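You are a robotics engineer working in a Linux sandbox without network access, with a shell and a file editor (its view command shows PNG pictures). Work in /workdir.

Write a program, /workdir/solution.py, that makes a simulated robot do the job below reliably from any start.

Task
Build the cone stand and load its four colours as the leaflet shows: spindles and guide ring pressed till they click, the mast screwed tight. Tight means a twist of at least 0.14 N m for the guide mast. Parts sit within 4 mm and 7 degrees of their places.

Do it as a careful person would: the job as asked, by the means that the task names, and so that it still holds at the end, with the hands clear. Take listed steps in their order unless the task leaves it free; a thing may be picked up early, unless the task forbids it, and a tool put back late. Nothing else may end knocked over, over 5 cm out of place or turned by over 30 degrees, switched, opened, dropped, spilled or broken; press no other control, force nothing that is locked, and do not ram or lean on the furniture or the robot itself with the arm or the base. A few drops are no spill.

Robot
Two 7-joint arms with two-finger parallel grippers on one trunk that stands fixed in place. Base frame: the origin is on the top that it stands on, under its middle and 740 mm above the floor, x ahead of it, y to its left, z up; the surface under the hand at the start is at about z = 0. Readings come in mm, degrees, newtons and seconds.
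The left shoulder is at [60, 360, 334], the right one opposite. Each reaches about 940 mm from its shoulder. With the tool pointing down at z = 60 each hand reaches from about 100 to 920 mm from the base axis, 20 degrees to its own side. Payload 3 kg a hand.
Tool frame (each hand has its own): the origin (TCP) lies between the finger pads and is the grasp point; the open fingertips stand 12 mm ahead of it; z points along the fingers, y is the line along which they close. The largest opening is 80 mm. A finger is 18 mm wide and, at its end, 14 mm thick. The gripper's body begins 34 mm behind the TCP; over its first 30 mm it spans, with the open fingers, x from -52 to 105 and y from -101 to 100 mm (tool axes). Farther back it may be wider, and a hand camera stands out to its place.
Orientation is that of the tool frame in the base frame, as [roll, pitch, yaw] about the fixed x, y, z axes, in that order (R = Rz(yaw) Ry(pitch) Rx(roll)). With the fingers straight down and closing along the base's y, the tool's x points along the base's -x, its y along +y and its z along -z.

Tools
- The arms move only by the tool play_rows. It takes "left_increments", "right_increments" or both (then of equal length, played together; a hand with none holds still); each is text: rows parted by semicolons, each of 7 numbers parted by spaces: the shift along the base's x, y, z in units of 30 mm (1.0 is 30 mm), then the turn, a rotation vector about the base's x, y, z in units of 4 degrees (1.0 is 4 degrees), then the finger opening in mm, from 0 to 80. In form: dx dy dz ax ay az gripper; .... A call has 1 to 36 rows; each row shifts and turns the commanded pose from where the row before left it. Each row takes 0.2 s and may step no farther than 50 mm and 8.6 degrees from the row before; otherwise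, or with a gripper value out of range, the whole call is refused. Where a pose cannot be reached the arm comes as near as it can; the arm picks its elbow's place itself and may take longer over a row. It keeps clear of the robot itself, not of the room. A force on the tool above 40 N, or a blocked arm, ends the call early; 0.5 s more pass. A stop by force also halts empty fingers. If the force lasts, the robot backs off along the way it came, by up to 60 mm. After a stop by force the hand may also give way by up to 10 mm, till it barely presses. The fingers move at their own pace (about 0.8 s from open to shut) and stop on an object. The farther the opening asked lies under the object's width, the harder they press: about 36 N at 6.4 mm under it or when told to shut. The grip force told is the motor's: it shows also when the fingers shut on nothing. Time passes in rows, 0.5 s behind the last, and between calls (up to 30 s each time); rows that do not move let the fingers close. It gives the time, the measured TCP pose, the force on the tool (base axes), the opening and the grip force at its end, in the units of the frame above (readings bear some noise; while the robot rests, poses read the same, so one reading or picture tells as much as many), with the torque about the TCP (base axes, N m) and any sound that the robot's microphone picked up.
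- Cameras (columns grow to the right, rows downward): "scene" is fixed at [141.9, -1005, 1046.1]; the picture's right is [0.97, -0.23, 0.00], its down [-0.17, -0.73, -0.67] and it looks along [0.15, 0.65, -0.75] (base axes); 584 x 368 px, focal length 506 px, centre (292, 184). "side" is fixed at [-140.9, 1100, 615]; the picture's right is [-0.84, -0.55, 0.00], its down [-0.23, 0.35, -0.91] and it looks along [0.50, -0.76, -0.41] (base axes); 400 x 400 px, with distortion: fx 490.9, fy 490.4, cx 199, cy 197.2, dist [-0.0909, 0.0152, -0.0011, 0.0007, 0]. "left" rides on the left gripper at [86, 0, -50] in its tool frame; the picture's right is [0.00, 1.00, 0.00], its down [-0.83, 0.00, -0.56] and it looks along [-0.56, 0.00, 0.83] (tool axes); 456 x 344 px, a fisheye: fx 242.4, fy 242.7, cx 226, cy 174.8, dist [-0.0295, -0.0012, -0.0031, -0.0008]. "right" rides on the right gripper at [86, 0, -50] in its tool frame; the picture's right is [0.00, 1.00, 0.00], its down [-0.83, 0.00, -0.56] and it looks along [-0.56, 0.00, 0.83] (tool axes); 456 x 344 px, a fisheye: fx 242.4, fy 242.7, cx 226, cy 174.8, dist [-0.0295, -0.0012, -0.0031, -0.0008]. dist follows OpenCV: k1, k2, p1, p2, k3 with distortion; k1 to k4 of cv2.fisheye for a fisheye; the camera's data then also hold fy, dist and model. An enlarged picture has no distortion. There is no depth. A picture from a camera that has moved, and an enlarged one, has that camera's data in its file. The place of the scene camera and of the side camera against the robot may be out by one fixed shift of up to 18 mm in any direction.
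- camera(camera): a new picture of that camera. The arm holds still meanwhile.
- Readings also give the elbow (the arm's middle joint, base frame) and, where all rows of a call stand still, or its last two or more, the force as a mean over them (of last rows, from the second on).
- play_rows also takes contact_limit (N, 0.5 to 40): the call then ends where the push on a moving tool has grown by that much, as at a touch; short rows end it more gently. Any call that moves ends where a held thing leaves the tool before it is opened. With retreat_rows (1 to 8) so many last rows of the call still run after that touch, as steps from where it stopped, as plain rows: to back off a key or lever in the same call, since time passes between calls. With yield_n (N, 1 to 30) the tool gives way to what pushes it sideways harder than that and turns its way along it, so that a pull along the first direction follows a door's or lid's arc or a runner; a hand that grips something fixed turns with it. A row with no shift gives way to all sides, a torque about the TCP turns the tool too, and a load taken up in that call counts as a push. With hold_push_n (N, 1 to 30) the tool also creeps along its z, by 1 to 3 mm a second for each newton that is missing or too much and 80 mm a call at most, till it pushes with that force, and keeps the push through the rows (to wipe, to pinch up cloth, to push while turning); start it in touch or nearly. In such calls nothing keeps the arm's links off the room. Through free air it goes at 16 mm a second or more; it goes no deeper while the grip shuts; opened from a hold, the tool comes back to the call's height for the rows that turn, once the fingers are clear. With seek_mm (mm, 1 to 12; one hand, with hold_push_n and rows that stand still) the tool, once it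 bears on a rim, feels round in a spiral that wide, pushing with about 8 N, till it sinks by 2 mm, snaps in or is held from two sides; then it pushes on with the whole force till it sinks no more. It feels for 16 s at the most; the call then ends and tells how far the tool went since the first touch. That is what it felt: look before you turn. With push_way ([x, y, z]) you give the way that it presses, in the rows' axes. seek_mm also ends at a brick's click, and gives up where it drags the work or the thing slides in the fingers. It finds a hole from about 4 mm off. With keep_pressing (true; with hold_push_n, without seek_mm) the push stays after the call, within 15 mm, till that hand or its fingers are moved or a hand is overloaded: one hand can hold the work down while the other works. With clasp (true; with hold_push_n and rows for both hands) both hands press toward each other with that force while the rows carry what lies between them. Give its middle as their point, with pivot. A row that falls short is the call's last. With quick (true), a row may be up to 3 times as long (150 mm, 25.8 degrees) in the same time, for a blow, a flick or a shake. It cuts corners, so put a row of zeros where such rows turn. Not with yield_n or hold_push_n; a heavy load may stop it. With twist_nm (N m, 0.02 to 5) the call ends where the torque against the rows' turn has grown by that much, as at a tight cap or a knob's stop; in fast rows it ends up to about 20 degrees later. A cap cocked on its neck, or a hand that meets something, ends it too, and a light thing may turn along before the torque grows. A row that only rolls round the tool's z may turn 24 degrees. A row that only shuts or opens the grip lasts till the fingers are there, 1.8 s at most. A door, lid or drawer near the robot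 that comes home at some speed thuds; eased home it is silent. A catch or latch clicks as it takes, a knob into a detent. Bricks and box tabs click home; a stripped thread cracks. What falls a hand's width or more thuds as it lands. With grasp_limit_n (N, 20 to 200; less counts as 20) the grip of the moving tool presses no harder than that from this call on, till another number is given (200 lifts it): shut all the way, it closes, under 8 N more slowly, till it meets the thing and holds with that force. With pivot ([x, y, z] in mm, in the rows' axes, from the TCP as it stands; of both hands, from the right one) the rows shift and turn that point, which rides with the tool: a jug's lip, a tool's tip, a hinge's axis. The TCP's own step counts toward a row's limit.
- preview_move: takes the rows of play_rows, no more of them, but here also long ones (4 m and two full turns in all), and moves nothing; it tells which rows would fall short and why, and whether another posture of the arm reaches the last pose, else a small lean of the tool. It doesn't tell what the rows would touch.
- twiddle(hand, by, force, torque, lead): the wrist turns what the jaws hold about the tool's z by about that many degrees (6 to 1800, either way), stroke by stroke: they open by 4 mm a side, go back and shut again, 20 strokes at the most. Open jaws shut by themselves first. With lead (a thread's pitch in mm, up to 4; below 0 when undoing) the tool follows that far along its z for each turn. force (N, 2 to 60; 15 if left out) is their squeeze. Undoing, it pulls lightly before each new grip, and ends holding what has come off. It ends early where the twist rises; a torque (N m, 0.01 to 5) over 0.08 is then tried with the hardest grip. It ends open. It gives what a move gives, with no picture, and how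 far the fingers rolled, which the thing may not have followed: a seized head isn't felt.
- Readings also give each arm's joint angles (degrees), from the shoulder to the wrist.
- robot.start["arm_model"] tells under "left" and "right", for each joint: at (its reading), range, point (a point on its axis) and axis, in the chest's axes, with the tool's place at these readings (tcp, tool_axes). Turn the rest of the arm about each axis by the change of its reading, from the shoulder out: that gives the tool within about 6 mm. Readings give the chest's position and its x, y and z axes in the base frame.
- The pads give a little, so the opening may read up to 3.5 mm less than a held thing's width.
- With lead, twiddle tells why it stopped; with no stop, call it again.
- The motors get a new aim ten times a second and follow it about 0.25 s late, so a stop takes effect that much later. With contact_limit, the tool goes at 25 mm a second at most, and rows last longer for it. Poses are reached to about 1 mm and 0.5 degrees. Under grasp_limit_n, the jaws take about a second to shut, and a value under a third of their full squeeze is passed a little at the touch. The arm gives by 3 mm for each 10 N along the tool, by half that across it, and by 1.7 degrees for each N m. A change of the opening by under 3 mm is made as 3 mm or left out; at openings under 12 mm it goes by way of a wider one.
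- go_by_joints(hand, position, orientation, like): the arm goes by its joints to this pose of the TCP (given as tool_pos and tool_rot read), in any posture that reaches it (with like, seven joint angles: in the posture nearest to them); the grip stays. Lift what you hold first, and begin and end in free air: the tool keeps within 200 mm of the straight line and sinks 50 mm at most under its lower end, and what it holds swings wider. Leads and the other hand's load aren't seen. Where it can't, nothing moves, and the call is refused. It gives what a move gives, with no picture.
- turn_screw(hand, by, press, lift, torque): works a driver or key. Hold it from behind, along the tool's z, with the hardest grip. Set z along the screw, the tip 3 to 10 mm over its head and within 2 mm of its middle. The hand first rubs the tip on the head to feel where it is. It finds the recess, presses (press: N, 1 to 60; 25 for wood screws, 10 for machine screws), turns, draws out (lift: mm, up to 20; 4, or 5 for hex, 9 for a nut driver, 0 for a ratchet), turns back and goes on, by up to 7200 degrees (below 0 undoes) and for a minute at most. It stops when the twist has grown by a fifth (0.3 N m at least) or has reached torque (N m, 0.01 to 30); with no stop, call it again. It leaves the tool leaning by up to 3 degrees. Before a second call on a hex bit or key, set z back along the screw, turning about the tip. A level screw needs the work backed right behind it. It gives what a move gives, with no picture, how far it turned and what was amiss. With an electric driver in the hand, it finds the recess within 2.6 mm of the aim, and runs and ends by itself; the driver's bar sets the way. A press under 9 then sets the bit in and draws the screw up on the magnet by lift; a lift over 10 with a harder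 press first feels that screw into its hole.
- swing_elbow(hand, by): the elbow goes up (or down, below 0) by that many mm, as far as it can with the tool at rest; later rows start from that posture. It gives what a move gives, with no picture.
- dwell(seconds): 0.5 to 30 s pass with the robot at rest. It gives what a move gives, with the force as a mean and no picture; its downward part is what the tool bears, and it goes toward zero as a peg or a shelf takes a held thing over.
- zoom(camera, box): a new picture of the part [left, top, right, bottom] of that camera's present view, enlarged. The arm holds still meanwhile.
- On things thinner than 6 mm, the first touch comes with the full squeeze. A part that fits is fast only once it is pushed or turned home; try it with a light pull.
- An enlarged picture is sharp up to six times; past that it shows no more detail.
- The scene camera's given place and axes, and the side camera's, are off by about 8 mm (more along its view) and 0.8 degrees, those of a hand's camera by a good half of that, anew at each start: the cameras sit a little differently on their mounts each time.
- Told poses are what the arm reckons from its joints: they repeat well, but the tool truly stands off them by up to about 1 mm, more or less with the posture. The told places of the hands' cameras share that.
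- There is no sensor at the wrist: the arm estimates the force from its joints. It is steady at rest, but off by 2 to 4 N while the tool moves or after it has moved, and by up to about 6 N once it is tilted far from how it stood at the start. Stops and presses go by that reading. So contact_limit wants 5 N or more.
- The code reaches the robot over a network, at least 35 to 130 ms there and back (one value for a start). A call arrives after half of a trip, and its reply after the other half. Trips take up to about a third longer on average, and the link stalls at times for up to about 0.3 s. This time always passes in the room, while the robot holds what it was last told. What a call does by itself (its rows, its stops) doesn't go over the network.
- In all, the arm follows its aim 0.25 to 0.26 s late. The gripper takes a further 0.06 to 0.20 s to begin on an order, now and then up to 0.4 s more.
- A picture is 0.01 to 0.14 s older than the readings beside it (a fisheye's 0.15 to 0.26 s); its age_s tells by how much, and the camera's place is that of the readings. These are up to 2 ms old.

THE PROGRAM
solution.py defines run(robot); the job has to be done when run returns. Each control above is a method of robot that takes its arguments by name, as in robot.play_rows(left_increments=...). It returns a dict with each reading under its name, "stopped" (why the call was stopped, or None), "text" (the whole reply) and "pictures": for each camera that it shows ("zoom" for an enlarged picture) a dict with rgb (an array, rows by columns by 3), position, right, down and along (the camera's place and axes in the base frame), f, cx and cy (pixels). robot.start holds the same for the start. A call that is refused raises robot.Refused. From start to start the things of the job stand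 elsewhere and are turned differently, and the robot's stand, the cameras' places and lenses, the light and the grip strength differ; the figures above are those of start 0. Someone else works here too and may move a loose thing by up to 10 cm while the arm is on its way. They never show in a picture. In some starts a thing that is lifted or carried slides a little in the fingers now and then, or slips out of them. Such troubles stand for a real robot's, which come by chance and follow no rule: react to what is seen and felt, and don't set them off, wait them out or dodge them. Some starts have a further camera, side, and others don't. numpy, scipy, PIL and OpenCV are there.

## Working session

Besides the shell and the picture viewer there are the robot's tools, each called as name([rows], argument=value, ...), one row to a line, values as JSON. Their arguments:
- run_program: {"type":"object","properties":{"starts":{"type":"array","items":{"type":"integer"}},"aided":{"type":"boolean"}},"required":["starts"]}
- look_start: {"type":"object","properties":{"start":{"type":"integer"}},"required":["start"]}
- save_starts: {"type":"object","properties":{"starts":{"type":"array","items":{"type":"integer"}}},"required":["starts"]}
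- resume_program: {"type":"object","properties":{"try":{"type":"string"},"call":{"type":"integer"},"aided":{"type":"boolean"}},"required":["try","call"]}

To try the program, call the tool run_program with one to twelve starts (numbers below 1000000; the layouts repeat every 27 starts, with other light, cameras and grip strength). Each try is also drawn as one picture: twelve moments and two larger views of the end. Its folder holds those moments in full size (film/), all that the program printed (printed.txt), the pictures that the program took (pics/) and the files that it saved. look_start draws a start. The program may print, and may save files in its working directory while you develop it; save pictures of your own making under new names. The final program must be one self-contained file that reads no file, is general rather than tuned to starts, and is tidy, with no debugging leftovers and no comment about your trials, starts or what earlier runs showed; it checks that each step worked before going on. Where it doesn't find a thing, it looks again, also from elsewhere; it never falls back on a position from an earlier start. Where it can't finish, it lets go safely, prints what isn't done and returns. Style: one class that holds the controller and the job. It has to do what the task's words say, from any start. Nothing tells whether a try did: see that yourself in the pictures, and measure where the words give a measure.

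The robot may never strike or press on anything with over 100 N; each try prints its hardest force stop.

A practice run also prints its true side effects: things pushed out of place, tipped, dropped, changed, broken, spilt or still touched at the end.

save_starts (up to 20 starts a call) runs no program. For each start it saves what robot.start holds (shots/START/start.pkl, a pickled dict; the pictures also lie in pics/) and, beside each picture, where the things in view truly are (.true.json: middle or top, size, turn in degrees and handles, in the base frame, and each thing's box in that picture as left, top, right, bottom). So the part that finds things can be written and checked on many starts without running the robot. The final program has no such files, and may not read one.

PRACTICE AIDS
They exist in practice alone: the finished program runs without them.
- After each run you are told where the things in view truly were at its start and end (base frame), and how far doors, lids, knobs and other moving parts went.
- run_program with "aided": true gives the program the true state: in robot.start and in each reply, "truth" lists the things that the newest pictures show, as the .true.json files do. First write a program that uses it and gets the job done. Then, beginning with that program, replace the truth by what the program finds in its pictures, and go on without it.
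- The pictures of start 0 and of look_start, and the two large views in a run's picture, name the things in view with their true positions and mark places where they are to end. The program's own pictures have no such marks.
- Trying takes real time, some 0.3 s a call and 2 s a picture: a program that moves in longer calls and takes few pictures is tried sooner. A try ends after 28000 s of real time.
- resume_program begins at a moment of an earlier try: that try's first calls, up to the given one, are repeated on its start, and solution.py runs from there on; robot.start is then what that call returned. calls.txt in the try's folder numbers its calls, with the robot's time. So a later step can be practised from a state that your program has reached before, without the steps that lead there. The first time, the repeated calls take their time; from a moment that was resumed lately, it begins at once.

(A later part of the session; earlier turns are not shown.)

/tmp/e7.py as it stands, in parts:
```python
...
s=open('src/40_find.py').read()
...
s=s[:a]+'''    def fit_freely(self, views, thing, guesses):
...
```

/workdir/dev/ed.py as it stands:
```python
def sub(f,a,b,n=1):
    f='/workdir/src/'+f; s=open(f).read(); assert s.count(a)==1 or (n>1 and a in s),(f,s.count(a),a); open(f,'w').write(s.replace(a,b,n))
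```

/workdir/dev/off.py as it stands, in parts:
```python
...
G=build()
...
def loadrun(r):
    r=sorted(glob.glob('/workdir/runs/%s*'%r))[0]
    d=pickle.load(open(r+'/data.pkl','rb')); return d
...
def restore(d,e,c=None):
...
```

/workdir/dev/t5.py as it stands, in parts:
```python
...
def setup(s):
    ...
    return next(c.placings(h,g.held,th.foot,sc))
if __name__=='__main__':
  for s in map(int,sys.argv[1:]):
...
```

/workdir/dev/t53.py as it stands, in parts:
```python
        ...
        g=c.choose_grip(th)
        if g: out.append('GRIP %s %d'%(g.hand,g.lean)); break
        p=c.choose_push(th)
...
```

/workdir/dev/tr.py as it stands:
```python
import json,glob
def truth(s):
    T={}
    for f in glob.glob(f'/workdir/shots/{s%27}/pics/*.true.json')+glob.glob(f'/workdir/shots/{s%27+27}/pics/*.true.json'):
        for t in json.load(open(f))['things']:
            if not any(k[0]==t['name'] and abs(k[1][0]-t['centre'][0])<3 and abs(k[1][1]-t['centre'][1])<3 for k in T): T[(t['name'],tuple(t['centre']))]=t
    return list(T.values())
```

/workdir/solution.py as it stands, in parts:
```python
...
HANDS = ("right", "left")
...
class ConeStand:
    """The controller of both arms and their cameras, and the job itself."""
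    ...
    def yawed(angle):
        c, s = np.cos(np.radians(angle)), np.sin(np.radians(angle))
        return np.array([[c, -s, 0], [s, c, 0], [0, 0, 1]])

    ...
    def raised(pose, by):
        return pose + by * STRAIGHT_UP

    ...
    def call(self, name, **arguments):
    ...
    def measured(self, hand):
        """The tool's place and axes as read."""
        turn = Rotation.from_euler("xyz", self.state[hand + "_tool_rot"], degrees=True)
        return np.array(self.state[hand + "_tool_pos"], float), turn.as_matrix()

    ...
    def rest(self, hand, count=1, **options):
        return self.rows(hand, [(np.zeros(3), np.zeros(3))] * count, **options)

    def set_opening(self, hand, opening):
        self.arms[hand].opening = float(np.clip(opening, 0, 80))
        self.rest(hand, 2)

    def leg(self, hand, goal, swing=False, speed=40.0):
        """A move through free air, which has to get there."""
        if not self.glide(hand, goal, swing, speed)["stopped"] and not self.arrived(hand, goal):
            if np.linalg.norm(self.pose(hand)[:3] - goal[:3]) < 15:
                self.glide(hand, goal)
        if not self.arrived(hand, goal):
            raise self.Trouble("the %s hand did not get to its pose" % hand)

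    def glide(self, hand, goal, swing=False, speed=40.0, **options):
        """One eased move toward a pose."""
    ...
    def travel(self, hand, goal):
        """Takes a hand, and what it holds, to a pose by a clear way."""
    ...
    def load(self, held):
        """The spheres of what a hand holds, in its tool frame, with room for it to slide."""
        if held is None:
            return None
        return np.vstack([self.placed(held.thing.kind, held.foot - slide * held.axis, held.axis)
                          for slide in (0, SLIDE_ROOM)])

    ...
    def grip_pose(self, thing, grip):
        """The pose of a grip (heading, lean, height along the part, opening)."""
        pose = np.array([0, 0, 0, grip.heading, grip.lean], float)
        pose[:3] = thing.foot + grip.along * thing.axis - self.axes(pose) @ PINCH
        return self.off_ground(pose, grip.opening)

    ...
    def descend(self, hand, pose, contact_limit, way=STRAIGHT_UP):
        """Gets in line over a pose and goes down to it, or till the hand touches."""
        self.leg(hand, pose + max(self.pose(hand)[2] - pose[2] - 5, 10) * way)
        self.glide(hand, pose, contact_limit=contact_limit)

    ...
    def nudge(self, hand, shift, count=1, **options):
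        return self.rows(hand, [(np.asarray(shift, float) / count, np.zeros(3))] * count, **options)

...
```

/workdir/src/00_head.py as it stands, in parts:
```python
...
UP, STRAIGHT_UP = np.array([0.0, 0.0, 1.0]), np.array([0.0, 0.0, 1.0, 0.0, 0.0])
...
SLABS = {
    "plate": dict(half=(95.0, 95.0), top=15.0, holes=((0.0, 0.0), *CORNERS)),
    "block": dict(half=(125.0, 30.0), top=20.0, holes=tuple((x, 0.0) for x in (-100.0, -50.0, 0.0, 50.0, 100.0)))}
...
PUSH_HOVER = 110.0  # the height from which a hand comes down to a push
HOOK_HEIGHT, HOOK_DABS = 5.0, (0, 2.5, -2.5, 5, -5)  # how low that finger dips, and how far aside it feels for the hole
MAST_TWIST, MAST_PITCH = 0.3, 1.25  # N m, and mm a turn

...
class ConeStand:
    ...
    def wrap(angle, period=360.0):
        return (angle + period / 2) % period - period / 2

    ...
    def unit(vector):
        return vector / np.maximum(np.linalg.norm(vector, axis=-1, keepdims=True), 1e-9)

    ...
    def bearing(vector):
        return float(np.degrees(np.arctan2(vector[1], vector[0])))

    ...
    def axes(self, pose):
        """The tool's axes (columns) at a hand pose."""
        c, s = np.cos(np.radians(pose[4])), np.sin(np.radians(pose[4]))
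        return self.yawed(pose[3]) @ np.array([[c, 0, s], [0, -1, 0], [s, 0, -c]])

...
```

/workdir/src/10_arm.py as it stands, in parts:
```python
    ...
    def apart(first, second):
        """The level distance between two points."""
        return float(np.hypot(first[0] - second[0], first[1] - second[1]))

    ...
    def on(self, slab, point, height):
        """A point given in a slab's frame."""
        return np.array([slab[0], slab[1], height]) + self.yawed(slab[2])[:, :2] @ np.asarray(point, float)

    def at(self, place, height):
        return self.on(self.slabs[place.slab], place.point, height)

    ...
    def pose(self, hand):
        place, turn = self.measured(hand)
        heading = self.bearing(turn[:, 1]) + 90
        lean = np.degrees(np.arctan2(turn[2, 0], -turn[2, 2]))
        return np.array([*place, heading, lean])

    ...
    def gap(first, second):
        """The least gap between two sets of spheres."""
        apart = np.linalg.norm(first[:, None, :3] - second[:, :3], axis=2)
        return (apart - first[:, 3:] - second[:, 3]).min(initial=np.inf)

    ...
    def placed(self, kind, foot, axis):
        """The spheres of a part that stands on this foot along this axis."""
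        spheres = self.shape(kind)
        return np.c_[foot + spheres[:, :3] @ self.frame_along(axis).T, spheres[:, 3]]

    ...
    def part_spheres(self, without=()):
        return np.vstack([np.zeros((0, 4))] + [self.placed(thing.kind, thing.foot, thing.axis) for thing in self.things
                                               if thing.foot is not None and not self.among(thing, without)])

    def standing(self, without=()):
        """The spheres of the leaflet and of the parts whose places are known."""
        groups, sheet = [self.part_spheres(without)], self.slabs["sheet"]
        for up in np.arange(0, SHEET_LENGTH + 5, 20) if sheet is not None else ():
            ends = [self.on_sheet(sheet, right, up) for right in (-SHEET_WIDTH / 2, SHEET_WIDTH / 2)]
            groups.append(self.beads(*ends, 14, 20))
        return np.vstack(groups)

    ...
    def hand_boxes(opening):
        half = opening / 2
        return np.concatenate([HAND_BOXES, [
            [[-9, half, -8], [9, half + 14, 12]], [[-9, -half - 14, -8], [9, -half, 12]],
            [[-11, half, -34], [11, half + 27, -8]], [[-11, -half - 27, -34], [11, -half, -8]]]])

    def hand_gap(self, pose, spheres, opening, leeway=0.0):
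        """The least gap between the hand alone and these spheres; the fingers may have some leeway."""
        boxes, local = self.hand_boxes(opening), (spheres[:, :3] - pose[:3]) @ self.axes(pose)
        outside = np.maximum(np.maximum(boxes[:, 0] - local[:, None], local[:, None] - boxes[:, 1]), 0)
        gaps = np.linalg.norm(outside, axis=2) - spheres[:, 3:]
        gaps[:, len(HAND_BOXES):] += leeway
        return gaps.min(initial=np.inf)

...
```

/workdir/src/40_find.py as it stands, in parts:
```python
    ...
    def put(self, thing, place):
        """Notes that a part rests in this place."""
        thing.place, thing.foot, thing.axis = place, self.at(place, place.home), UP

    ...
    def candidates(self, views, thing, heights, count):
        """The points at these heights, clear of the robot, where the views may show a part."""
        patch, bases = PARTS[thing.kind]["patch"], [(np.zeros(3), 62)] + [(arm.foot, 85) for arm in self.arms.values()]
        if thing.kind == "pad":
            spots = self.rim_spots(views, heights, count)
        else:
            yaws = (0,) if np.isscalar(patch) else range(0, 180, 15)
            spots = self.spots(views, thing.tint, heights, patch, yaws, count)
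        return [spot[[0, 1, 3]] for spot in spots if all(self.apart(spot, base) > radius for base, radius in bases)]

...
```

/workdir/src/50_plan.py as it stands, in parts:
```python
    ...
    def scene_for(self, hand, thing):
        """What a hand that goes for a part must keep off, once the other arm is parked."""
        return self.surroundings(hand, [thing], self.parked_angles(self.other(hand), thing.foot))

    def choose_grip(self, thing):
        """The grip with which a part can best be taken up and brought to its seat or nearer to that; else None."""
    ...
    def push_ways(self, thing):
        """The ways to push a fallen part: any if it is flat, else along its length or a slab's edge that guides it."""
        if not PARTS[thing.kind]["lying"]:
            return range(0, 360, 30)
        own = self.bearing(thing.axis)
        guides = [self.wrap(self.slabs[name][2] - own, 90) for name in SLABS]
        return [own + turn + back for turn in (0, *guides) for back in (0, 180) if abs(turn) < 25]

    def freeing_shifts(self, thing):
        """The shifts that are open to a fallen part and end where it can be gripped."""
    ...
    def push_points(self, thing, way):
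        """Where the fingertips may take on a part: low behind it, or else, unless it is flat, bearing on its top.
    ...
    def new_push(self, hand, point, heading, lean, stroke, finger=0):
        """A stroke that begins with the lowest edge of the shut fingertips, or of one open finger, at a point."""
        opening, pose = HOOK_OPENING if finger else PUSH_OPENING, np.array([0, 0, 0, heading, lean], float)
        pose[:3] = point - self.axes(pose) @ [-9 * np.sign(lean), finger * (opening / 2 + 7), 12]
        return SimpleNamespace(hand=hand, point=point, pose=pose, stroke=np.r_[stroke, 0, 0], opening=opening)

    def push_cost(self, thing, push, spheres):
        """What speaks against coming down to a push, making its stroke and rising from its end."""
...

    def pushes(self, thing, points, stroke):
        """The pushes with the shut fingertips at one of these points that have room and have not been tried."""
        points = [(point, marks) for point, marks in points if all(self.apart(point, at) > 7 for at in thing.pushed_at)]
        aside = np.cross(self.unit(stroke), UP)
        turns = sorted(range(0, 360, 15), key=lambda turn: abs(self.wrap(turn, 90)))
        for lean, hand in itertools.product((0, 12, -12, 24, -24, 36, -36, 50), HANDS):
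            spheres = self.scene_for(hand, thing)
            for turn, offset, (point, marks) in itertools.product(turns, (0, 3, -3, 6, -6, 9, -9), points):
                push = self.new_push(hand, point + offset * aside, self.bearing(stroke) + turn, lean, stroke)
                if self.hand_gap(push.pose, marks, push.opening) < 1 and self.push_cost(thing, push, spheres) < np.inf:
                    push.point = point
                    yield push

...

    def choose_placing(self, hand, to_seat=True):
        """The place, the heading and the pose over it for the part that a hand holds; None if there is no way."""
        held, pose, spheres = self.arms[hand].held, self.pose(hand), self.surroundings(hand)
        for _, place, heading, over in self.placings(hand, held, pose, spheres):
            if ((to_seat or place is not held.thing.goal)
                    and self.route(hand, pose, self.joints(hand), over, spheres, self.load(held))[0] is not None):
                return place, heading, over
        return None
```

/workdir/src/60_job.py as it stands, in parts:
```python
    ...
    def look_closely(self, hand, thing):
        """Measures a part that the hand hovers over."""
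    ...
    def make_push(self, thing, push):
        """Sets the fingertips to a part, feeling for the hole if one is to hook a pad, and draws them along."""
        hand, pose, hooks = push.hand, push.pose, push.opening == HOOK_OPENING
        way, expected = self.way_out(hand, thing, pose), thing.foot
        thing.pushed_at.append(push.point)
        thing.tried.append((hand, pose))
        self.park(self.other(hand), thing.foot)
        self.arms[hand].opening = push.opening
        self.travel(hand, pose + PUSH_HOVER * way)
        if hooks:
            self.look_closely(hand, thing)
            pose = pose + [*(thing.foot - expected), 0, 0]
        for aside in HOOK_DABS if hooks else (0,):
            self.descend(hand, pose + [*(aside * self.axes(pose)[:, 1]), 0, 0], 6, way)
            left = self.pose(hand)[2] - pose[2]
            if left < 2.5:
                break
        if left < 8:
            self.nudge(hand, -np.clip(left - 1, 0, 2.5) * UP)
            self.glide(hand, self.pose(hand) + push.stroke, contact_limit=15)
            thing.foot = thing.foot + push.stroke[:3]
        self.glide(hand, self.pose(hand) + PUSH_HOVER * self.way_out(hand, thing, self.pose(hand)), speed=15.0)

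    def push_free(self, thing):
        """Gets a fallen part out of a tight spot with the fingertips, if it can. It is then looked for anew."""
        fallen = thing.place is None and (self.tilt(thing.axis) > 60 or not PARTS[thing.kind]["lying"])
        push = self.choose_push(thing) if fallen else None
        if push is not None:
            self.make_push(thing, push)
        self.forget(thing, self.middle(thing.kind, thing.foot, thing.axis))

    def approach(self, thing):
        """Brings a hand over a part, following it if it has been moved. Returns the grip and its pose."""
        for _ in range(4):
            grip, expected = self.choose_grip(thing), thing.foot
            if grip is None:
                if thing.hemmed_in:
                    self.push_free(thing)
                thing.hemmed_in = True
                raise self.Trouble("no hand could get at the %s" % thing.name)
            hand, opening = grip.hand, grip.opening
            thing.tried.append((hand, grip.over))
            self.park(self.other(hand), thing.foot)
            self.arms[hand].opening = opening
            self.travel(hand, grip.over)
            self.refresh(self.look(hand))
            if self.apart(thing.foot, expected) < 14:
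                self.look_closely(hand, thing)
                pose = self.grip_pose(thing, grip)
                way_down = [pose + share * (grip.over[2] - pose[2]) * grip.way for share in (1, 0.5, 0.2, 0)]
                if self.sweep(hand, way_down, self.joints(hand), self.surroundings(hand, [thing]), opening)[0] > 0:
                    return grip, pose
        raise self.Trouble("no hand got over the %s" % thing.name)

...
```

```bash
cd /workdir; cat > dev/t56.py <<'E'
from t5 import *
import itertools
d=loadrun('055_start177'); c,v=restore(d,at(d,328))
th=[t for t in c.things if t.kind=='pad' and t.foot is None][0]; th.foot=np.array([334.6,32.2,15.]); th.axis=UP
print(c.slabs['plate'], [np.round(s[:2]) for s in c.freeing_shifts(th)])
sp=c.standing([th]); sp=sp[np.linalg.norm(sp[:,:2]-th.foot[:2],axis=1)<200]
np.set_printoptions(precision=0)
for lean in (36,44,50,54,58):
  for dh in (-12,-6,0,6,12):
    for f in (1,-1):
        p=c.new_push('left',th.foot+5*UP,c.slabs['plate'][2]-90+dh,lean,np.zeros(3),f); pose=p.pose
        boxes,local=c.hand_boxes(80),(sp[:,:3]-pose[:3])@c.axes(pose)
        outside=np.maximum(np.maximum(boxes[:,0]-local[:,None],local[:,None]-boxes[:,1]),0)
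        g=(np.linalg.norm(outside,axis=2)-sp[:,3:]).min(0)
        print(lean,dh,f,g,'heel %.0f'%(pose[:3]+c.axes(pose)@G['HEEL'])[2])
E
cd dev; python t56.py
```

```text
[323.  -0. -12.] [array([25., 43.]), array([ 0., 50.])]
36 -12 1 [-8.  8. 13.  7. 39. 14. 40. 24. 39.] heel 38
36 -12 -1 [-8. 29. 18. 14. 39. 23. 14. 23. 13.] heel 38
36 -6 1 [-8. 13. 17.  6. 42. 14. 37. 24. 36.] heel 38
36 -6 -1 [-8. 23. 14. 10. 42. 23. 14. 23. 16.] heel 38
36 0 1 [-8. 17. 20.  7. 44. 14. 35. 24. 34.] heel 38
36 0 -1 [-8. 17. 11.  7. 44. 25. 14. 25. 18.] heel 38
36 6 1 [-8. 22. 24.  9. 41. 13. 33. 23. 33.] heel 38
36 6 -1 [-8. 12.  7.  6. 41. 28. 13. 27. 19.] heel 38
36 12 1 [-8. 27. 27. 12. 38. 13. 32. 22. 32.] heel 38
36 12 -1 [-8.  6.  4.  8. 38. 32. 13. 29. 20.] heel 38
44 -12 1 [-8. 13. 13.  4. 42. 16. 40. 26. 39.] heel 29
44 -12 -1 [-8. 34. 18. 19. 42. 23. 16. 23. 13.] heel 29
44 -6 1 [-8. 18. 17.  7. 45. 16. 37. 28. 36.] heel 29
44 -6 -1 [-8. 28. 14. 14. 45. 23. 16. 23. 16.] heel 29
44 0 1 [-8. 22. 20. 10. 48. 15. 34. 27. 34.] heel 29
44 0 -1 [-8. 22. 11. 10. 48. 25. 15. 25. 18.] heel 29
44 6 1 [-8. 27. 24. 14. 45. 15. 33. 25. 33.] heel 29
44 6 -1 [-8. 17.  7.  6. 44. 27. 15. 27. 19.] heel 29
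44 12 1 [-8. 32. 27. 17. 41. 14. 32. 23. 32.] heel 29
44 12 -1 [-8. 11.  4.  4. 41. 31. 14. 29. 20.] heel 29
50 -12 1 [-8. 16. 13.  7. 45. 17. 40. 26. 39.] heel 22
50 -12 -1 [-8. 37. 18. 23. 45. 23. 17. 23. 13.] heel 22
50 -6 1 [-8. 21. 17. 10. 48. 17. 37. 29. 36.] heel 22
50 -6 -1 [-8. 31. 14. 19. 48. 23. 17. 23. 16.] heel 22
50 0 1 [-6. 25. 20. 14. 52. 17. 34. 27. 34.] heel 22
50 0 -1 [-6. 25. 11. 14. 52. 25. 17. 25. 18.] heel 22
50 6 1 [-8. 30. 24. 18. 48. 16. 33. 25. 33.] heel 22
50 6 -1 [-8. 20.  7. 10. 48. 27. 16. 27. 19.] heel 22
50 12 1 [-8. 35. 27. 21. 44. 16. 32. 23. 32.] heel 22
50 12 -1 [-8. 14.  4.  5. 43. 31. 16. 29. 20.] heel 22
54 -12 1 [-8. 18. 15.  9. 47. 18. 39. 26. 39.] heel 17
54 -12 -1 [-8. 39. 19. 26. 47. 23. 18. 23. 13.] heel 17
54 -6 1 [-8. 22. 18. 13. 51. 18. 37. 29. 36.] heel 17
54 -6 -1 [-8. 33. 16. 22. 51. 23. 18. 23. 16.] heel 17
54 0 1 [-4. 27. 22. 17. 55. 18. 34. 27. 34.] heel 17
54 0 -1 [-4. 27. 12. 17. 55. 25. 18. 25. 18.] heel 17
54 6 1 [-8. 32. 25. 21. 51. 17. 33. 25. 33.] heel 17
54 6 -1 [-8. 21.  9. 12. 50. 27. 17. 27. 19.] heel 17
54 12 1 [-8. 37. 28. 25. 46. 17. 32. 23. 32.] heel 17
54 12 -1 [-8. 16.  5.  8. 46. 31. 17. 29. 20.] heel 17
58 -12 1 [-7. 19. 19. 12. 51. 19. 39. 26. 39.] heel 12
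58 -12 -1 [-7. 40. 23. 30. 51. 23. 19. 23. 13.] heel 12
58 -6 1 [-5. 24. 22. 16. 55. 19. 36. 29. 36.] heel 12
58 -6 -1 [-5. 34. 20. 25. 55. 23. 19. 23. 16.] heel 12
58 0 1 [-0. 28. 25. 20. 59. 19. 34. 27. 34.] heel 12
58 0 -1 [-0. 28. 17. 20. 59. 25. 19. 25. 18.] heel 12
58 6 1 [-5. 33. 28. 24. 54. 18. 33. 25. 33.] heel 12
58 6 -1 [-5. 23. 14. 15. 54. 27. 18. 27. 19.] heel 12
58 12 1 [-8. 38. 28. 28. 49. 18. 32. 23. 32.] heel 12
58 12 -1 [-8. 17. 11. 10. 49. 30. 18. 29. 20.] heel 12
```

```bash
cd /workdir; ls runs | grep "^05[1-4]\|^04[0-9]" | tr '\n' ' '; cat runs/051*/printed.txt | cut -c1-170; tail -8 dev/exp_pad2.py; cat dev/force_drag.py | head -30; grep -l "^50 18" runs/*/printed.txt | while read f; do echo $f; tail -8 $f | cut -c1-200; done
```

```text
040_start135 041_start132 041_start135 042_start136 042_start139 043_start133 043_start136 043_start139 044_start143 044_start144 044_start145 044_start146 044_start147 044_start148 044_start149 044_start150 044_start151 044_start152 044_start153 044_start154 045_start155 045_start156 045_start157 045_start158 045_start159 045_start160 045_start161 045_start162 045_start163 045_start164 045_start165 045_start166 046_start163 046_start164 047_start163 048_start163 049_start146 049_start150 049_start157 049_start163 049_start164 052_start177 053_start177 054_start177         pose[:3] = pad.foot + [out, 0, 9 - deep] - c.axes(pose) @ [-9 * np.sign(lean), 0, 12]
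        c.arms[h].opening = 4.0
        c.leg(h, c.raised(pose, 60)); c.descend(h, pose, 6)
        z = c.pose(h)[2] - pose[2]; f0 = c.state[h + '_contact_force']
        c.nudge(h, -np.clip(z - 1, 0, 2.5) * UP); f1 = c.state[h + '_contact_force']
        r = c.glide(h, c.pose(h) + [30 * sign, 0, 0, 0, 0], contact_limit=15); f2 = c.state[h + '_contact_force']
        c.glide(h, c.raised(c.pose(h), 110), speed=15.); c.set_opening(h, 74); p, tilt = where()
        print(lean, out, deep, 'z %.1f' % z, f0, f1, f2, r['stopped'], p - pad.foot); pad.foot = p * [1, 1, 0]; sign = -sign


# ---- dev only: pretends once after each drop that there is no grip
_cg = ConeStand.choose_grip; _DRAGGED = {}
def _cg2(self, thing):
    if thing.place is None and _DROP.get(id(thing), 0) > _DRAGGED.get(id(thing), 0) and (self.tilt(thing.axis) > 60 or thing.kind in ('pad', 'ring')):
        _DRAGGED[id(thing)] = _DROP[id(thing)]; return None
    return _cg(self, thing)
ConeStand.choose_grip = _cg2
_fs = ConeStand.freeing_shifts
def _fs2(self, thing):
    own, others = self.placed(thing.kind, thing.foot, thing.axis), np.vstack([self.slab_spheres(), self.standing([thing])])
    for shift in _fs(self, thing):
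        yield 2.5 * shift if np.linalg.norm(shift) < 25 and all(self.gap(own + [*(k * shift), 0], others) > -2 for k in (1.5, 2, 2.5)) else shift
ConeStand.freeing_shifts = _fs2
_GUTTER = True
runs/040_start135/printed.txt
  File "solution.py", line 2055, in run
    c.leg(h, c.raised(pose, 60)); c.descend(h, pose, 6)
    ~~~~~^^^^^^^^^^^^^^^^^^^^^^^
  File "solution.py", line 491, in leg
    raise self.Trouble("the %s hand did not get to its pose" % hand)
<run_path>.ConeStand.Trouble: the left hand did not get to its posecat: 'runs/051*/printed.txt': No such file or directory
```

```bash
cd /workdir; cat > dev/exp_top.py <<'E'


def run(robot):
    import pickle
    np.set_printoptions(precision=1, suppress=True)
    d = pickle.load(open('/workdir/runs/055_start177/data.pkl', 'rb'))
    robot.start = d['start']
    c = ConeStand(robot); h = 'left'
    e = [e for e in d['views'] if e['n'] == 328][0]; s = e['snap']
    c.things, c.slabs = s['things'], s['slabs']; c.arms['right'].facing = e['facing']['right']
    c.call('dwell', seconds=0.5); c.arms[h].aim = c.measured(h)
    pad = [t for t in c.things if t.kind == 'pad' and t.foot is None][0]; pad.foot = np.array([334.6, 32.2, 15.])
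    def where():
        r = c.call('camera', camera=h)
        t = min([t for t in r['truth'] if 'felt pad' in t['name']], key=lambda t: np.linalg.norm(t['centre'] - pad.foot))
        return np.array([t['centre'][0] + 1.7, t['centre'][1] - 0.6, 15.]), t['tilt']
    way = c.yawed(78)[:, 0]; home = pad.foot.copy()
    for lean, out, force, opening in [(50, 18, 0, 4), (50, 18, 3, 4), (50, 18, 6, 4), (50, 18, 12, 4), (44, 22, 6, 4), (50, 18, 20, 4), (50, 12, 6, 4), (50, 18, 6, 14)]:
        pose = np.array([0, 0, 0, -102, lean], float)
        pose[:3] = pad.foot + out * way + 5 * UP - c.axes(pose) @ [-9, 0, 12]
        c.arms[h].opening = opening
        over = pose + [*(40 * way[:2]), 100, 0, 0]
        c.travel(h, over) if c.pose(h)[2] > 180 else c.leg(h, over)
        c.leg(h, pose + [*(6 * way[:2]), 15, 0, 0]); c.descend(h, pose, 6)
        z = c.pose(h)[2] - pose[2]; f0 = c.state[h + '_contact_force']
        if force:
            c.rest(h, 5, hold_push_n=force, push_way=[0, 0, -1], keep_pressing=True); f1 = c.state[h + '_contact_force']; z1 = c.pose(h)[2] - pose[2]
            r = c.nudge(h, 20 * way, 8, hold_push_n=force, push_way=[0, 0, -1])
        else:
            c.nudge(h, -2.5 * UP); f1 = c.state[h + '_contact_force']; z1 = c.pose(h)[2] - pose[2]
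            r = c.glide(h, c.pose(h) + [*(20 * way), 0, 0], contact_limit=15)
        f2 = c.state[h + '_contact_force']; went = c.pose(h)[:3] - pose[:3]
        c.glide(h, c.pose(h) + [*(30 * way[:2]), 90, 0, 0], speed=15.); p, tilt = where()
        print(lean, out, force, opening, 'z %.1f %.1f' % (z, z1), f0, f1, f2, bool(r['stopped']), 'went', went, 'pad', p - pad.foot, tilt); pad.foot = p
        if (pad.foot - home) @ way > 6:
            back = (pad.foot - home) @ way
            pose[:3] = pad.foot + 45 * way + 3.5 * UP - c.axes(pose) @ [-9, 0, 12]
            c.arms[h].opening = 4.0
            c.leg(h, c.raised(pose, 20)); c.descend(h, pose, 6); c.glide(h, pose - [*((back + 11) * way), 0, 0], contact_limit=6)
            c.glide(h, c.pose(h) + [*(30 * way[:2]), 90, 0, 0], speed=15.); pad.foot, tilt = where(); print('   back', pad.foot - home)
E
cat src/*.py dev/exp_top.py > solution.py
```

```text
(no output)
```

resume_program(try="055_start177", call=328, aided=true)

```text
start 177: the program ran to its end; ended at 836 s after 98 calls; force stops 1, the hardest at 40 N; side effects: none; picture: runs/056_start177/film.png
truly, at the start (base frame, mm): cone stand base middle [321.0, 0.0, 8.0], turned -102.0 degrees; felt pad middle [162.0, 239.0, 5.0], turned -90.0 degrees; red embroidery cone middle [403.0, -188.0, 50.0], turned -108.0 degrees; felt pad middle [297.0, 335.0, 5.0], turned -81.0 degrees; yellow embroidery cone middle [201.0, -231.0, 50.0], turned -126.0 degrees; felt pad middle [399.0, 294.0, 5.0], turned -101.0 degrees; green embroidery cone middle [508.0, -215.0, 50.0], turned -71.0 degrees; felt pad middle [410.0, 394.0, 5.0], turned -100.0 degrees; blue embroidery cone middle [315.0, -206.0, 50.0], turned -88.0 degrees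; cone spindle middle [282.0, 196.0, 52.0], turned -96.0 degrees; cone spindle middle [331.0, 191.0, 52.0], turned -96.0 degrees; cone spindle middle [381.0, 186.0, 52.0], turned -96.0 degrees; cone spindle middle [431.0, 181.0, 52.0], turned -96.0 degrees; guide mast middle [481.0, 177.0, 95.0], turned -96.0 degrees; guide ring middle [383.0, -383.0, 13.0], turned -114.0 degrees; yarn cake middle [740.0, -165.0, 550.0], turned -89.0 degrees
truly, at the end (base frame, mm): cone stand base middle [321.0, 0.0, 8.0], turned -102.0 degrees; felt pad middle [162.0, 239.0, 5.0], turned -90.0 degrees; red embroidery cone middle [403.0, -188.0, 50.0], turned -108.0 degrees; felt pad middle [351.0, 96.0, 18.0], turned -53.0 degrees; yellow embroidery cone middle [201.0, -231.0, 50.0], turned -126.0 degrees; felt pad middle [399.0, 294.0, 5.0], turned -101.0 degrees; green embroidery cone middle [508.0, -215.0, 50.0], turned -71.0 degrees; felt pad middle [410.0, 394.0, 5.0], turned -100.0 degrees; blue embroidery cone middle [315.0, -206.0, 50.0], turned -88.0 degrees; cone spindle middle [261.0, -38.0, 47.0], turned 2.0 degrees; cone spindle middle [283.0, 60.0, 47.0], turned 33.0 degrees; cone spindle middle [359.0, -59.0, 47.0], turned -162.0 degrees; cone spindle middle [380.0, 38.0, 47.0], turned -58.0 degrees; guide mast middle [321.0, 0.0, 90.0], turned -102.0 degrees; guide ring middle [383.0, -383.0, 13.0], turned -114.0 degrees; spindle block middle [382.0, 190.0, 10.0], turned -96.0 degrees
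50 18 0 4 z 3.6 2.9 [2.1, 0.2, 3.3] [2.0, 1.4, 8.0] [2.1, -0.4, -0.2] False went [ 4.7 18.1  2. ] pad [ 1.1 -0.8  0. ] 177
50 18 3 4 z 3.5 3.8 [2.4, 0.0, 3.6] [2.3, 0.2, 3.2] [1.4, -0.4, -0.8] False went [ 4.  18.6  1.7] pad [2. 2. 0.] 180
50 18 6 4 z 3.7 3.0 [1.3, 0.5, 2.1] [1.5, 0.0, 4.3] [1.9, -0.3, -0.3] False went [ 3.6 19.4  0.5] pad [2. 2. 0.] 180
50 18 12 4 z 4.2 1.8 [0.5, 1.2, -0.2] [0.4, 1.2, 12.2] [0.6, -4.4, 12.6] False went [ 3.5 17.2  1.9] pad [ 2. 14.  0.] 180
   back [ 6.1 13.2  0. ]
44 22 6 4 z 3.8 2.7 [1.3, -0.4, -0.5] [0.7, 1.7, 5.9] [1.4, -3.8, 6.1] False went [ 3.9 18.   2.6] pad [ 4. 18.  0.] 180
   back [ 9.1 24.2  0. ]
50 18 20 4 z 3.4 1.8 [1.7, 0.0, 3.0] [0.3, 2.7, 19.5] [6.7, 10.7, 9.0] False went [ 5.9 22.2 -1.3] pad [ 5. 20.  0.] 180
   back [12.1 37.2  0. ]
50 12 6 4 z 3.7 2.8 [1.9, -0.1, 0.3] [1.3, -0.6, 4.9] [2.0, -0.4, 0.3] False went [ 3.6 19.9  0.5] pad [ 3. 11.  0.] 180
   back [13.1 37.2  0. ]
50 18 6 14 z 4.1 2.8 [2.0, -0.2, -1.0] [3.3, -1.5, 4.6] [0.7, -2.4, 2.2] False went [ 4.4 18.7 -4.1] pad [ 5. 25.  0.] 148
   back [18.1 63.2  0. ]
```

```bash
cd /workdir; cat > dev/exp_top.py <<'E'


def run(robot):
    c = ConeStand(robot)
    np.set_printoptions(precision=0, suppress=True)
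    h = 'left'
    for k in HANDS:
        x, y = c.pose(k)[:2]; c.leg(k, np.array([min(x, 440), y, 360, 180, 0]))
    pad = [x for x in c.things if x.kind == 'pad'][0]
    home = np.array([440., 420, 0]); pad.foot = np.array([410., 394, 0])
    def where():
        r = c.call('camera', camera=h)
        t = min([t for t in r['truth'] if 'felt pad' in t['name']], key=lambda t: np.linalg.norm(t['centre'] - pad.foot))
        return np.array(t['centre']) * [1, 1, 0], t['tilt']
    c.leg(h, np.array([430, 394, 200, 180, 30.]))
    for force, lean, r, rel in [(12, 50, 23, 0), (12, 50, 19, 0), (12, 36, 23, 0), (12, 24, 23, 0), (12, 0, 23, 0), (12, -24, 23, 0), (12, 12, 23, 0),
                                (12, 50, 23, 90), (12, 36, 19, 90), (12, 0, 19, 90), (12, 50, 19, 180), (12, 24, 19, 180),
                                (8, 50, 19, 0), (8, 36, 19, 0), (8, 0, 19, 0), (16, 50, 23, 0), (16, 36, 23, 0), (16, 0, 23, 0), (16, 50, 19, 90), (16, 24, 19, 90)]:
        b = rel if rel != 90 else (90 if pad.foot[1] < home[1] else -90)
        if pad.foot[0] > home[0] + 10 and rel == 0:
            g = c.grip_pose(pad, SimpleNamespace(heading=180, lean=30, along=4.5, opening=74)); c.arms[h].opening = 74
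            c.leg(h, c.raised(g, 30)); c.leg(h, g, speed=12); c.set_opening(h, 52.5); c.call('dwell', seconds=0.7)
            g[:2] += (home - [30, 0, 0] - pad.foot)[:2]; c.leg(h, g, speed=8); c.set_opening(h, 74); c.leg(h, c.raised(g, 80)); pad.foot = home - [30, 0, 0]; pad.foot, _ = where()
        way = c.yawed(b)[:, 0]
        pose = np.array([0, 0, 0, 180, lean], float)
        pose[:3] = pad.foot + r * way + 6 * UP - c.axes(pose) @ [-9 * np.sign(lean), 0, 12]
        c.arms[h].opening = 4.0
        c.leg(h, c.raised(pose, 30)); c.descend(h, pose, 6)
        z = c.pose(h)[2] - pose[2]
        o = dict(hold_push_n=force, push_way=[0, 0, -1])
        c.rest(h, 5, **o); f1 = c.state[h + '_contact_force']
        rr = c.glide(h, c.pose(h) + [*(40 * way), 0, 0], speed=4.0, **o); f2 = c.state[h + '_contact_force']; went = c.pose(h)[:3] - pose[:3]
        c.glide(h, c.raised(c.pose(h), 90), speed=15.); p, tilt = where()
        print(force, lean, r, b, 'z %.1f' % z, f1, f2, bool(rr['stopped']), 'went', went, 'pad', p - pad.foot, tilt); pad.foot = p
E
cat src/*.py dev/exp_top.py > solution.py
```

```text
(no output)
```

run_program(starts=[177,150], aided=true)

```text
start 177: the program ran to its end; ended at 224 s after 143 calls; force stops 9, the hardest at 40 N; side effects: none; picture: runs/057_start177/film.png
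truly, at the start (base frame, mm): cone stand base middle [321.0, 0.0, 8.0], turned -102.0 degrees; felt pad middle [162.0, 239.0, 5.0], turned -90.0 degrees; red embroidery cone middle [403.0, -188.0, 50.0], turned -108.0 degrees; felt pad middle [297.0, 335.0, 5.0], turned -81.0 degrees; yellow embroidery cone middle [201.0, -231.0, 50.0], turned -126.0 degrees; felt pad middle [399.0, 294.0, 5.0], turned -101.0 degrees; green embroidery cone middle [508.0, -215.0, 50.0], turned -71.0 degrees; felt pad middle [410.0, 394.0, 5.0], turned -100.0 degrees; blue embroidery cone middle [315.0, -206.0, 50.0], turned -88.0 degrees; cone spindle middle [282.0, 196.0, 52.0], turned -96.0 degrees; cone spindle middle [331.0, 191.0, 52.0], turned -96.0 degrees; cone spindle middle [381.0, 186.0, 52.0], turned -96.0 degrees; cone spindle middle [431.0, 181.0, 52.0], turned -96.0 degrees; guide mast middle [481.0, 177.0, 95.0], turned -96.0 degrees; guide ring middle [383.0, -383.0, 13.0], turned -114.0 degrees; yarn cake middle [740.0, -165.0, 550.0], turned -89.0 degrees
truly, at the end (base frame, mm): cone stand base middle [321.0, 0.0, 8.0], turned -102.0 degrees; felt pad middle [162.0, 239.0, 5.0], turned -90.0 degrees; red embroidery cone middle [403.0, -188.0, 50.0], turned -108.0 degrees; felt pad middle [297.0, 335.0, 5.0], turned -81.0 degrees; yellow embroidery cone middle [201.0, -231.0, 50.0], turned -126.0 degrees; felt pad middle [399.0, 294.0, 5.0], turned -101.0 degrees; green embroidery cone middle [508.0, -215.0, 50.0], turned -71.0 degrees; felt pad middle [431.0, 399.0, 5.0], turned -107.0 degrees; blue embroidery cone middle [315.0, -206.0, 50.0], turned -88.0 degrees; cone spindle middle [282.0, 196.0, 52.0], turned -96.0 degrees; cone spindle middle [331.0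, 191.0, 52.0], turned -96.0 degrees; cone spindle middle [381.0, 186.0, 52.0], turned -96.0 degrees; cone spindle middle [431.0, 181.0, 52.0], turned -96.0 degrees; guide mast middle [481.0, 177.0, 95.0], turned -96.0 degrees; guide ring middle [383.0, -383.0, 13.0], turned -114.0 degrees; spindle block middle [381.0, 186.0, 10.0], turned -96.0 degrees
12 50 23 0 z 2.8 [0.3, -0.2, 12.0] [-10.7, -1.0, 9.8] False went [36.  0. -6.] pad [0. 1. 0.] 0
12 50 19 0 z 2.3 [0.3, -0.6, 12.1] [-6.6, -1.2, 8.2] False went [38.  0. -6.] pad [1. 2. 0.] 0
12 36 23 0 z 2.9 [-0.7, -1.6, 11.4] [-10.4, -0.1, 9.6] False went [36.  0. -6.] pad [3. 0. 0.] 0
12 24 23 0 z 2.5 [-1.8, -1.6, 11.2] [1.1, 0.4, 0.8] True went [16. -0. -2.] pad [1. 0. 0.] 0
12 0 23 0 z 3.3 [-3.2, -0.7, 11.2] [-1.2, 0.5, 4.0] True went [-0. -0.  2.] pad [-1. -1.  0.] 0
12 -24 23 0 z 24.4 [0.0, 0.5, -0.6] [0.0, 0.5, -0.3] False went [ 2.  0. 18.] pad [0. 0. 0.] 0
12 12 23 0 z 2.5 [-1.5, -2.0, 12.8] [-0.8, -0.3, 3.0] True went [9. 1. 2.] pad [6. 0. 0.] 0
12 50 23 90 z 2.8 [-1.5, -0.3, 10.8] [1.8, -8.5, 12.0] False went [ 2. 37.  1.] pad [ 0. 23.  0.] 0
12 36 19 90 z 2.8 [-2.6, -0.5, 10.8] [2.7, -7.0, 10.1] False went [ 1. 38.  1.] pad [-1. 34.  0.] 0
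12 0 19 -90 z 2.5 [-2.6, -1.1, 12.4] [-1.2, -1.3, 4.0] True went [-1. -3.  2.] pad [ 0. -1.  0.] 0
12 50 19 180 z 2.4 [0.3, -1.1, 13.0] [5.3, -0.4, 14.1] False went [-35.   1.  -6.] pad [-8.  0.  0.] 0
12 24 19 180 z 3.5 [-0.7, -1.2, 12.8] [1.3, 0.4, 4.2] True went [-13.  -0.   2.] pad [-9.  0.  0.] 0
8 50 19 0 z 2.5 [0.4, -1.2, 8.5] [-7.3, -1.6, 7.8] False went [37.  0. -6.] pad [1. 1. 0.] 0
8 36 19 0 z 2.8 [1.0, 1.1, 6.2] [0.3, -0.3, 1.3] False went [40. -0. -3.] pad [22.  0.  0.] 0
8 0 19 0 z 2.3 [-1.7, 0.3, 10.1] [-1.4, 0.2, 5.9] True went [8. 0. 2.] pad [3. 0. 0.] 0
16 50 23 0 z 3.1 [0.8, -2.3, 15.0] [-19.2, -1.4, 19.1] False went [34.  1. -6.] pad [-3.  1.  0.] 0
16 36 23 0 z 3.5 [-2.5, -1.6, 16.0] [-16.3, 0.7, 16.7] False went [34.  1. -6.] pad [ 1. -1.  0.] 0
16 0 23 0 z 3.0 [-5.8, 0.2, 17.5] [-3.3, -0.6, 10.7] True went [ 8. -0.  1.] pad [5. 0. 0.] 0
16 50 19 -90 z 2.8 [-1.3, -1.3, 16.5] [2.8, 8.1, 14.9] False went [  2. -36.   1.] pad [ -1. -22.   0.] 0
16 24 19 -90 z 2.1 [-4.9, -0.3, 17.9] [0.8, 9.5, 16.2] False went [  2. -36.   1.] pad [  1. -32.   0.] 0

start 150: the program ran to its end; ended at 225 s after 143 calls; force stops 11, the hardest at 40 N; side effects: none; picture: runs/057_start150/film.png
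truly, at the start (base frame, mm): cone stand base middle [321.0, 0.0, 8.0], turned -102.0 degrees; felt pad middle [162.0, 239.0, 5.0], turned -90.0 degrees; red embroidery cone middle [403.0, -188.0, 50.0], turned -108.0 degrees; felt pad middle [297.0, 335.0, 5.0], turned -81.0 degrees; yellow embroidery cone middle [201.0, -231.0, 50.0], turned -126.0 degrees; felt pad middle [399.0, 294.0, 5.0], turned -101.0 degrees; green embroidery cone middle [508.0, -215.0, 50.0], turned -71.0 degrees; felt pad middle [410.0, 394.0, 5.0], turned -100.0 degrees; blue embroidery cone middle [315.0, -206.0, 50.0], turned -88.0 degrees; cone spindle middle [282.0, 196.0, 52.0], turned -96.0 degrees; cone spindle middle [331.0, 191.0, 52.0], turned -96.0 degrees; cone spindle middle [381.0, 186.0, 52.0], turned -96.0 degrees; cone spindle middle [431.0, 181.0, 52.0], turned -96.0 degrees; guide mast middle [481.0, 177.0, 95.0], turned -96.0 degrees; guide ring middle [383.0, -383.0, 13.0], turned -114.0 degrees; cone stand leaflet middle [642.0, 54.0, 133.0], turned -86.0 degrees
truly, at the end (base frame, mm): cone stand base middle [321.0, 0.0, 8.0], turned -102.0 degrees; felt pad middle [162.0, 239.0, 5.0], turned -90.0 degrees; red embroidery cone middle [403.0, -188.0, 50.0], turned -108.0 degrees; felt pad middle [297.0, 335.0, 5.0], turned -81.0 degrees; yellow embroidery cone middle [201.0, -231.0, 50.0], turned -126.0 degrees; felt pad middle [399.0, 294.0, 5.0], turned -101.0 degrees; green embroidery cone middle [508.0, -215.0, 50.0], turned -71.0 degrees; felt pad middle [425.0, 416.0, 5.0], turned -105.0 degrees; blue embroidery cone middle [315.0, -206.0, 50.0], turned -88.0 degrees; cone spindle middle [282.0, 196.0, 52.0], turned -96.0 degrees; cone spindle middle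 [331.0, 191.0, 52.0], turned -96.0 degrees; cone spindle middle [381.0, 186.0, 52.0], turned -96.0 degrees; cone spindle middle [431.0, 181.0, 52.0], turned -96.0 degrees; guide mast middle [481.0, 177.0, 95.0], turned -96.0 degrees; guide ring middle [383.0, -383.0, 13.0], turned -114.0 degrees; spindle block middle [381.0, 186.0, 10.0], turned -96.0 degrees
12 50 23 0 z 3.0 [0.2, 1.1, 11.0] [-7.4, 0.9, 11.2] False went [38.  0. -6.] pad [-2.  2.  0.] 0
12 50 19 0 z 3.3 [0.1, 1.6, 10.6] [-7.7, 1.2, 11.2] False went [37.  0. -5.] pad [2. 0. 0.] 0
12 36 23 0 z 3.0 [-0.8, 0.8, 13.0] [-8.3, -0.1, 11.4] False went [37. -0. -5.] pad [3. 0. 0.] 0
12 24 23 0 z 2.7 [-2.1, 1.3, 13.5] [-7.9, 0.9, 11.8] False went [38.  0. -6.] pad [4. 0. 0.] 0
12 0 23 0 z 2.9 [-2.6, 0.2, 12.3] [-0.9, 0.1, 4.5] True went [ 8. -0.  2.] pad [3. 1. 0.] 0
12 -24 23 0 z 19.9 [0.1, 0.4, 0.8] [-0.5, 0.1, 0.8] False went [ 2.  0. 14.] pad [0. 0. 0.] 0
12 12 23 0 z 2.6 [-3.1, -0.6, 11.6] [0.2, -0.3, 3.6] True went [2. 0. 2.] pad [ 2. -1.  0.] 0
12 50 23 90 z 2.5 [1.2, 1.1, 12.1] [0.1, 1.7, 3.8] True went [ 2. 34.  2.] pad [-1. 18.  0.] 0
12 36 19 90 z 3.1 [0.0, 0.9, 11.3] [0.6, -4.1, 10.3] False went [ 1. 38.  2.] pad [ 1. 34.  0.] 0
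12 0 19 -90 z 3.0 [-1.7, 0.1, 11.1] [-1.3, -0.8, 3.8] True went [-0. -5.  2.] pad [ 1. -3.  0.] 0
12 50 19 180 z 3.4 [-0.1, 1.5, 11.5] [1.8, 0.1, 1.2] True went [-19.   0.   1.] pad [-8.  0.  0.] 0
12 24 19 180 z 2.8 [0.4, 0.3, 10.6] [0.6, 0.2, 1.4] True went [-37.  -0.  -5.] pad [-13.   1.   0.] 0
8 50 19 0 z 3.1 [1.8, 1.0, 6.6] [-5.6, 0.5, 9.2] False went [38. -0. -5.] pad [ 2. -1.  0.] 0
8 36 19 0 z 3.3 [0.3, 0.8, 4.6] [0.0, 0.6, 0.9] False went [40.  1. -4.] pad [13.  0.  0.] 0
8 0 19 0 z 2.7 [-0.9, -0.3, 4.5] [0.2, -0.2, 2.0] True went [ 5. -1.  3.] pad [2. 0. 0.] 0
16 50 23 0 z 3.2 [-2.0, 1.6, 14.9] [-6.3, 1.1, 5.2] False went [36.  1. -6.] pad [1. 0. 0.] 0
16 36 23 0 z 3.3 [-0.9, 0.4, 14.8] [-8.2, 0.9, 11.6] False went [37.  1. -5.] pad [6. 0. 0.] 0
16 0 23 0 z 3.3 [-4.0, 0.0, 16.3] [-1.8, -0.7, 9.6] True went [3. 0. 2.] pad [-1.  0.  0.] 0
16 50 19 -90 z 3.2 [-1.2, 1.6, 14.0] [2.7, 8.2, 14.2] False went [  2. -37.   1.] pad [ -1. -24.   0.] 0
16 24 19 -90 z 3.2 [-4.1, -1.1, 15.5] [-0.2, 1.0, 3.6] True went [ 3. -8.  2.] pad [ 1. -5.  0.] 0
```

```bash
cd /workdir; python - <<'E'
import sys,re; sys.path.insert(0,'dev')
from ed import sub
s=open('src/50_plan.py').read()
a=s.index('    def pushes(self, thing, points, stroke):'); b=s.index('    def choose_placing(')
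s=s[:a]+'''    def pushes(self, thing, stroke, on_top):
        """The pushes with the shut fingertips, behind a part or on its top, that have room and have not been tried."""
        points = [(point, marks) for point, marks in self.push_points(thing, self.unit(stroke))[on_top]
                  if all(self.apart(point, at) > 7 for at in thing.pushed_at)]
        aside = np.cross(self.unit(stroke), UP)
        turns = sorted(range(0, 360, 15), key=lambda turn: abs(self.wrap(turn, 90)))
        for lean, hand in itertools.product((0, 12, -12, 24, -24, 36, -36, 50), HANDS):
            spheres = self.scene_for(hand, thing)
            for turn, offset, (point, marks) in itertools.product(turns, (0, 3, -3, 6, -6, 9, -9), points):
                push = self.new_push(hand, point + offset * aside, self.bearing(stroke) + turn, lean, stroke)
                if self.hand_gap(push.pose, marks, push.opening) < 1 and self.push_cost(thing, push, spheres) < np.inf:
                    push.point = point
                    yield push

    def drags(self, pad, stroke, on_top):
        """The ways to draw a pad toward the wrist, by one fingertip in its hole or by both on its top, best first."""
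        ways, way = [], self.unit(stroke - stroke @ pad.axis * pad.axis)
        point = pad.foot + DRAG_HEIGHT * pad.axis + on_top * DRAG_RADIUS * way
        for hand in HANDS:
            spheres = self.scene_for(hand, pad)
            for turn, lean, finger in itertools.product(range(-54, 55, 6), (50, 43, 36), (0,) if on_top else (1, -1)):
                push = self.new_push(hand, point, self.bearing(-stroke) + turn, lean, stroke, finger)
                push.force = DRAG_FORCE * on_top
                ways.append((self.push_cost(pad, push, spheres) + abs(turn) / 10, push))
        return [push for cost, push in sorted(ways, key=lambda way: way[0]) if cost < np.inf]

    def choose_push(self, thing):
        """A push or a drag that brings a fallen part all or some of the way to a grip; else None."""
        shifts = sorted(self.freeing_shifts(thing), key=np.linalg.norm)
        strokes = shifts + [45 * self.unit(shift) for shift in shifts if np.linalg.norm(shift) > 45]
        means = (self.drags, self.pushes) if thing.kind == "pad" else (self.pushes,)
        return next((push for on_top, moves, stroke in itertools.product((False, True), means, strokes)
                     for push in moves(thing, stroke, on_top)), None)

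'''+s[b:]
open('src/50_plan.py','w').write(s)
sub('50_plan.py','''        return SimpleNamespace(hand=hand, point=point, pose=pose, stroke=np.r_[stroke, 0, 0], opening=opening)''',
'''        return SimpleNamespace(hand=hand, point=point, pose=pose, stroke=np.r_[stroke, 0, 0], opening=opening, force=0)''')
sub('50_plan.py','''            return range(0, 360, 30)
''','''            return self.slabs["plate"][2] + np.arange(0, 360, 30)
''')
sub('00_head.py','''HOOK_HEIGHT, HOOK_DABS = 5.0, (0, 2.5, -2.5, 5, -5)  # how low that finger dips, and how far aside it feels for the hole
''','''DRAG_HEIGHT, HOOK_DABS = 5.0, (0, 2.5, -2.5, 5, -5)  # how low it aims on a pad, and how far aside it feels for the hole
DRAG_RADIUS, DRAG_FORCE = 19.0, 12.0  # where and how hard (N) the fingertips bear on a pad whose hole is out of reach
''')
sub('60_job.py','''        if left < 8:
            self.nudge(hand, -np.clip(left - 1, 0, 2.5) * UP)
            self.glide(hand, self.pose(hand) + push.stroke, contact_limit=15)
            thing.foot = thing.foot + push.stroke[:3]
''','''        if left < 8:
            if push.force:
                options = dict(hold_push_n=push.force, push_way=[0, 0, -1])
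                self.rest(hand, 5, **options)
            else:
                options = dict(contact_limit=15)
                self.nudge(hand, -np.clip(left - 1, 0, 2.5) * UP)
            self.glide(hand, self.pose(hand) + push.stroke, speed=4.0, **options)
            thing.foot = thing.foot + push.stroke[:3]
''')
sub('60_job.py','''        if hooks:
            self.look_closely(hand, thing)
''','''        if thing.kind == "pad":
            self.look_closely(hand, thing)
''')
sub('60_job.py','''                if thing.hemmed_in:
                    self.push_free(thing)
''','''                if thing.hemmed_in or self.apart(thing.foot, self.slabs["plate"]) < SLABS["plate"]["half"][0]:
                    self.push_free(thing)
''')
E
awk 'length>120 {print FILENAME": "FNR}' src/*.py
cat > dev/t57.py <<'E'
from t5 import *
import itertools
from multiprocessing import Pool
def job(a):
    s,seated,p=a
    c=setup(s)
    for t in c.things[:5]: c.put(t,t.goal)
    for i in seated: c.put(c.things[5+i],c.things[5+i].goal)
    th=c.things[8]; c.arms['right'].facing=0.
    th.foot=c.on(c.slabs['plate'],p,15.); t0=time.time(); out=[]
    if c.gap(c.placed('pad',th.foot,UP),c.part_spheres([th]))<-2.5: return None
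    for k in range(4):
        g=c.choose_grip(th)
        if g: out.append('GRIP %s %d'%(g.hand[0],g.lean)); break
        q=c.choose_push(th)
        if q is None: out.append('NONE(%d)'%len(list(c.freeing_shifts(th)))); break
        out.append('%s o%d f%d l%d %d'%(q.hand[0],q.opening,q.force,q.pose[4],np.linalg.norm(q.stroke))); th.foot=th.foot+q.stroke[:3]*(1-3/np.linalg.norm(q.stroke))
    return '%s %s %s %s %.0fs'%(s,seated,p,' | '.join(out),time.time()-t0)
if __name__=='__main__':
    J=eval(sys.argv[1])
    with Pool(int(sys.argv[2]) if len(sys.argv)>2 else 4) as P:
        for r in P.imap(job,J):
            if r: print(r,flush=True)
E
nproc; cd dev; export OMP_NUM_THREADS=1 OPENBLAS_NUM_THREADS=1; time timeout 560 python t57.py "[(177,(),p) for d,a in ((36,0),(45,10),(58,-10),(70,0)) for p in ((d,a),(-a,d),(-d,-a),(a,-d))]"
```

```text
2
177 () (36, 0) l o4 f12 l50 50 | GRIP l 32 64s
177 () (0, 36) r o4 f12 l50 49 | GRIP l 32 64s
177 () (-36, 0) NONE(5) 77s
177 () (0, -36) NONE(5) 79s
177 () (45, 10) l o80 f0 l50 39 | GRIP l 32 24s
177 () (-10, 45) r o80 f0 l50 40 | GRIP l 42 26s
177 () (-45, -10) r o80 f0 l50 40 | GRIP l 42 21s
177 () (10, -45) NONE(4) 66s
177 () (58, -10) l o80 f0 l43 29 | GRIP l 42 22s
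177 () (10, 58) r o80 f0 l43 29 | GRIP l 32 24s
177 () (-58, 10) r o80 f0 l43 29 | GRIP l 22 20s
177 () (-10, -58) l o80 f0 l43 30 | GRIP l 32 16s
177 () (70, 0) r o80 f0 l43 19 | GRIP l 22 32s
177 () (0, 70) r o80 f0 l43 19 | GRIP l 42 28s
177 () (-70, 0) r o80 f0 l43 20 | GRIP l 42 22s
177 () (0, -70) l o80 f0 l43 20 | GRIP l 42 13s
real	2m39.254s
user	5m0.150s
sys	0m0.290s
```

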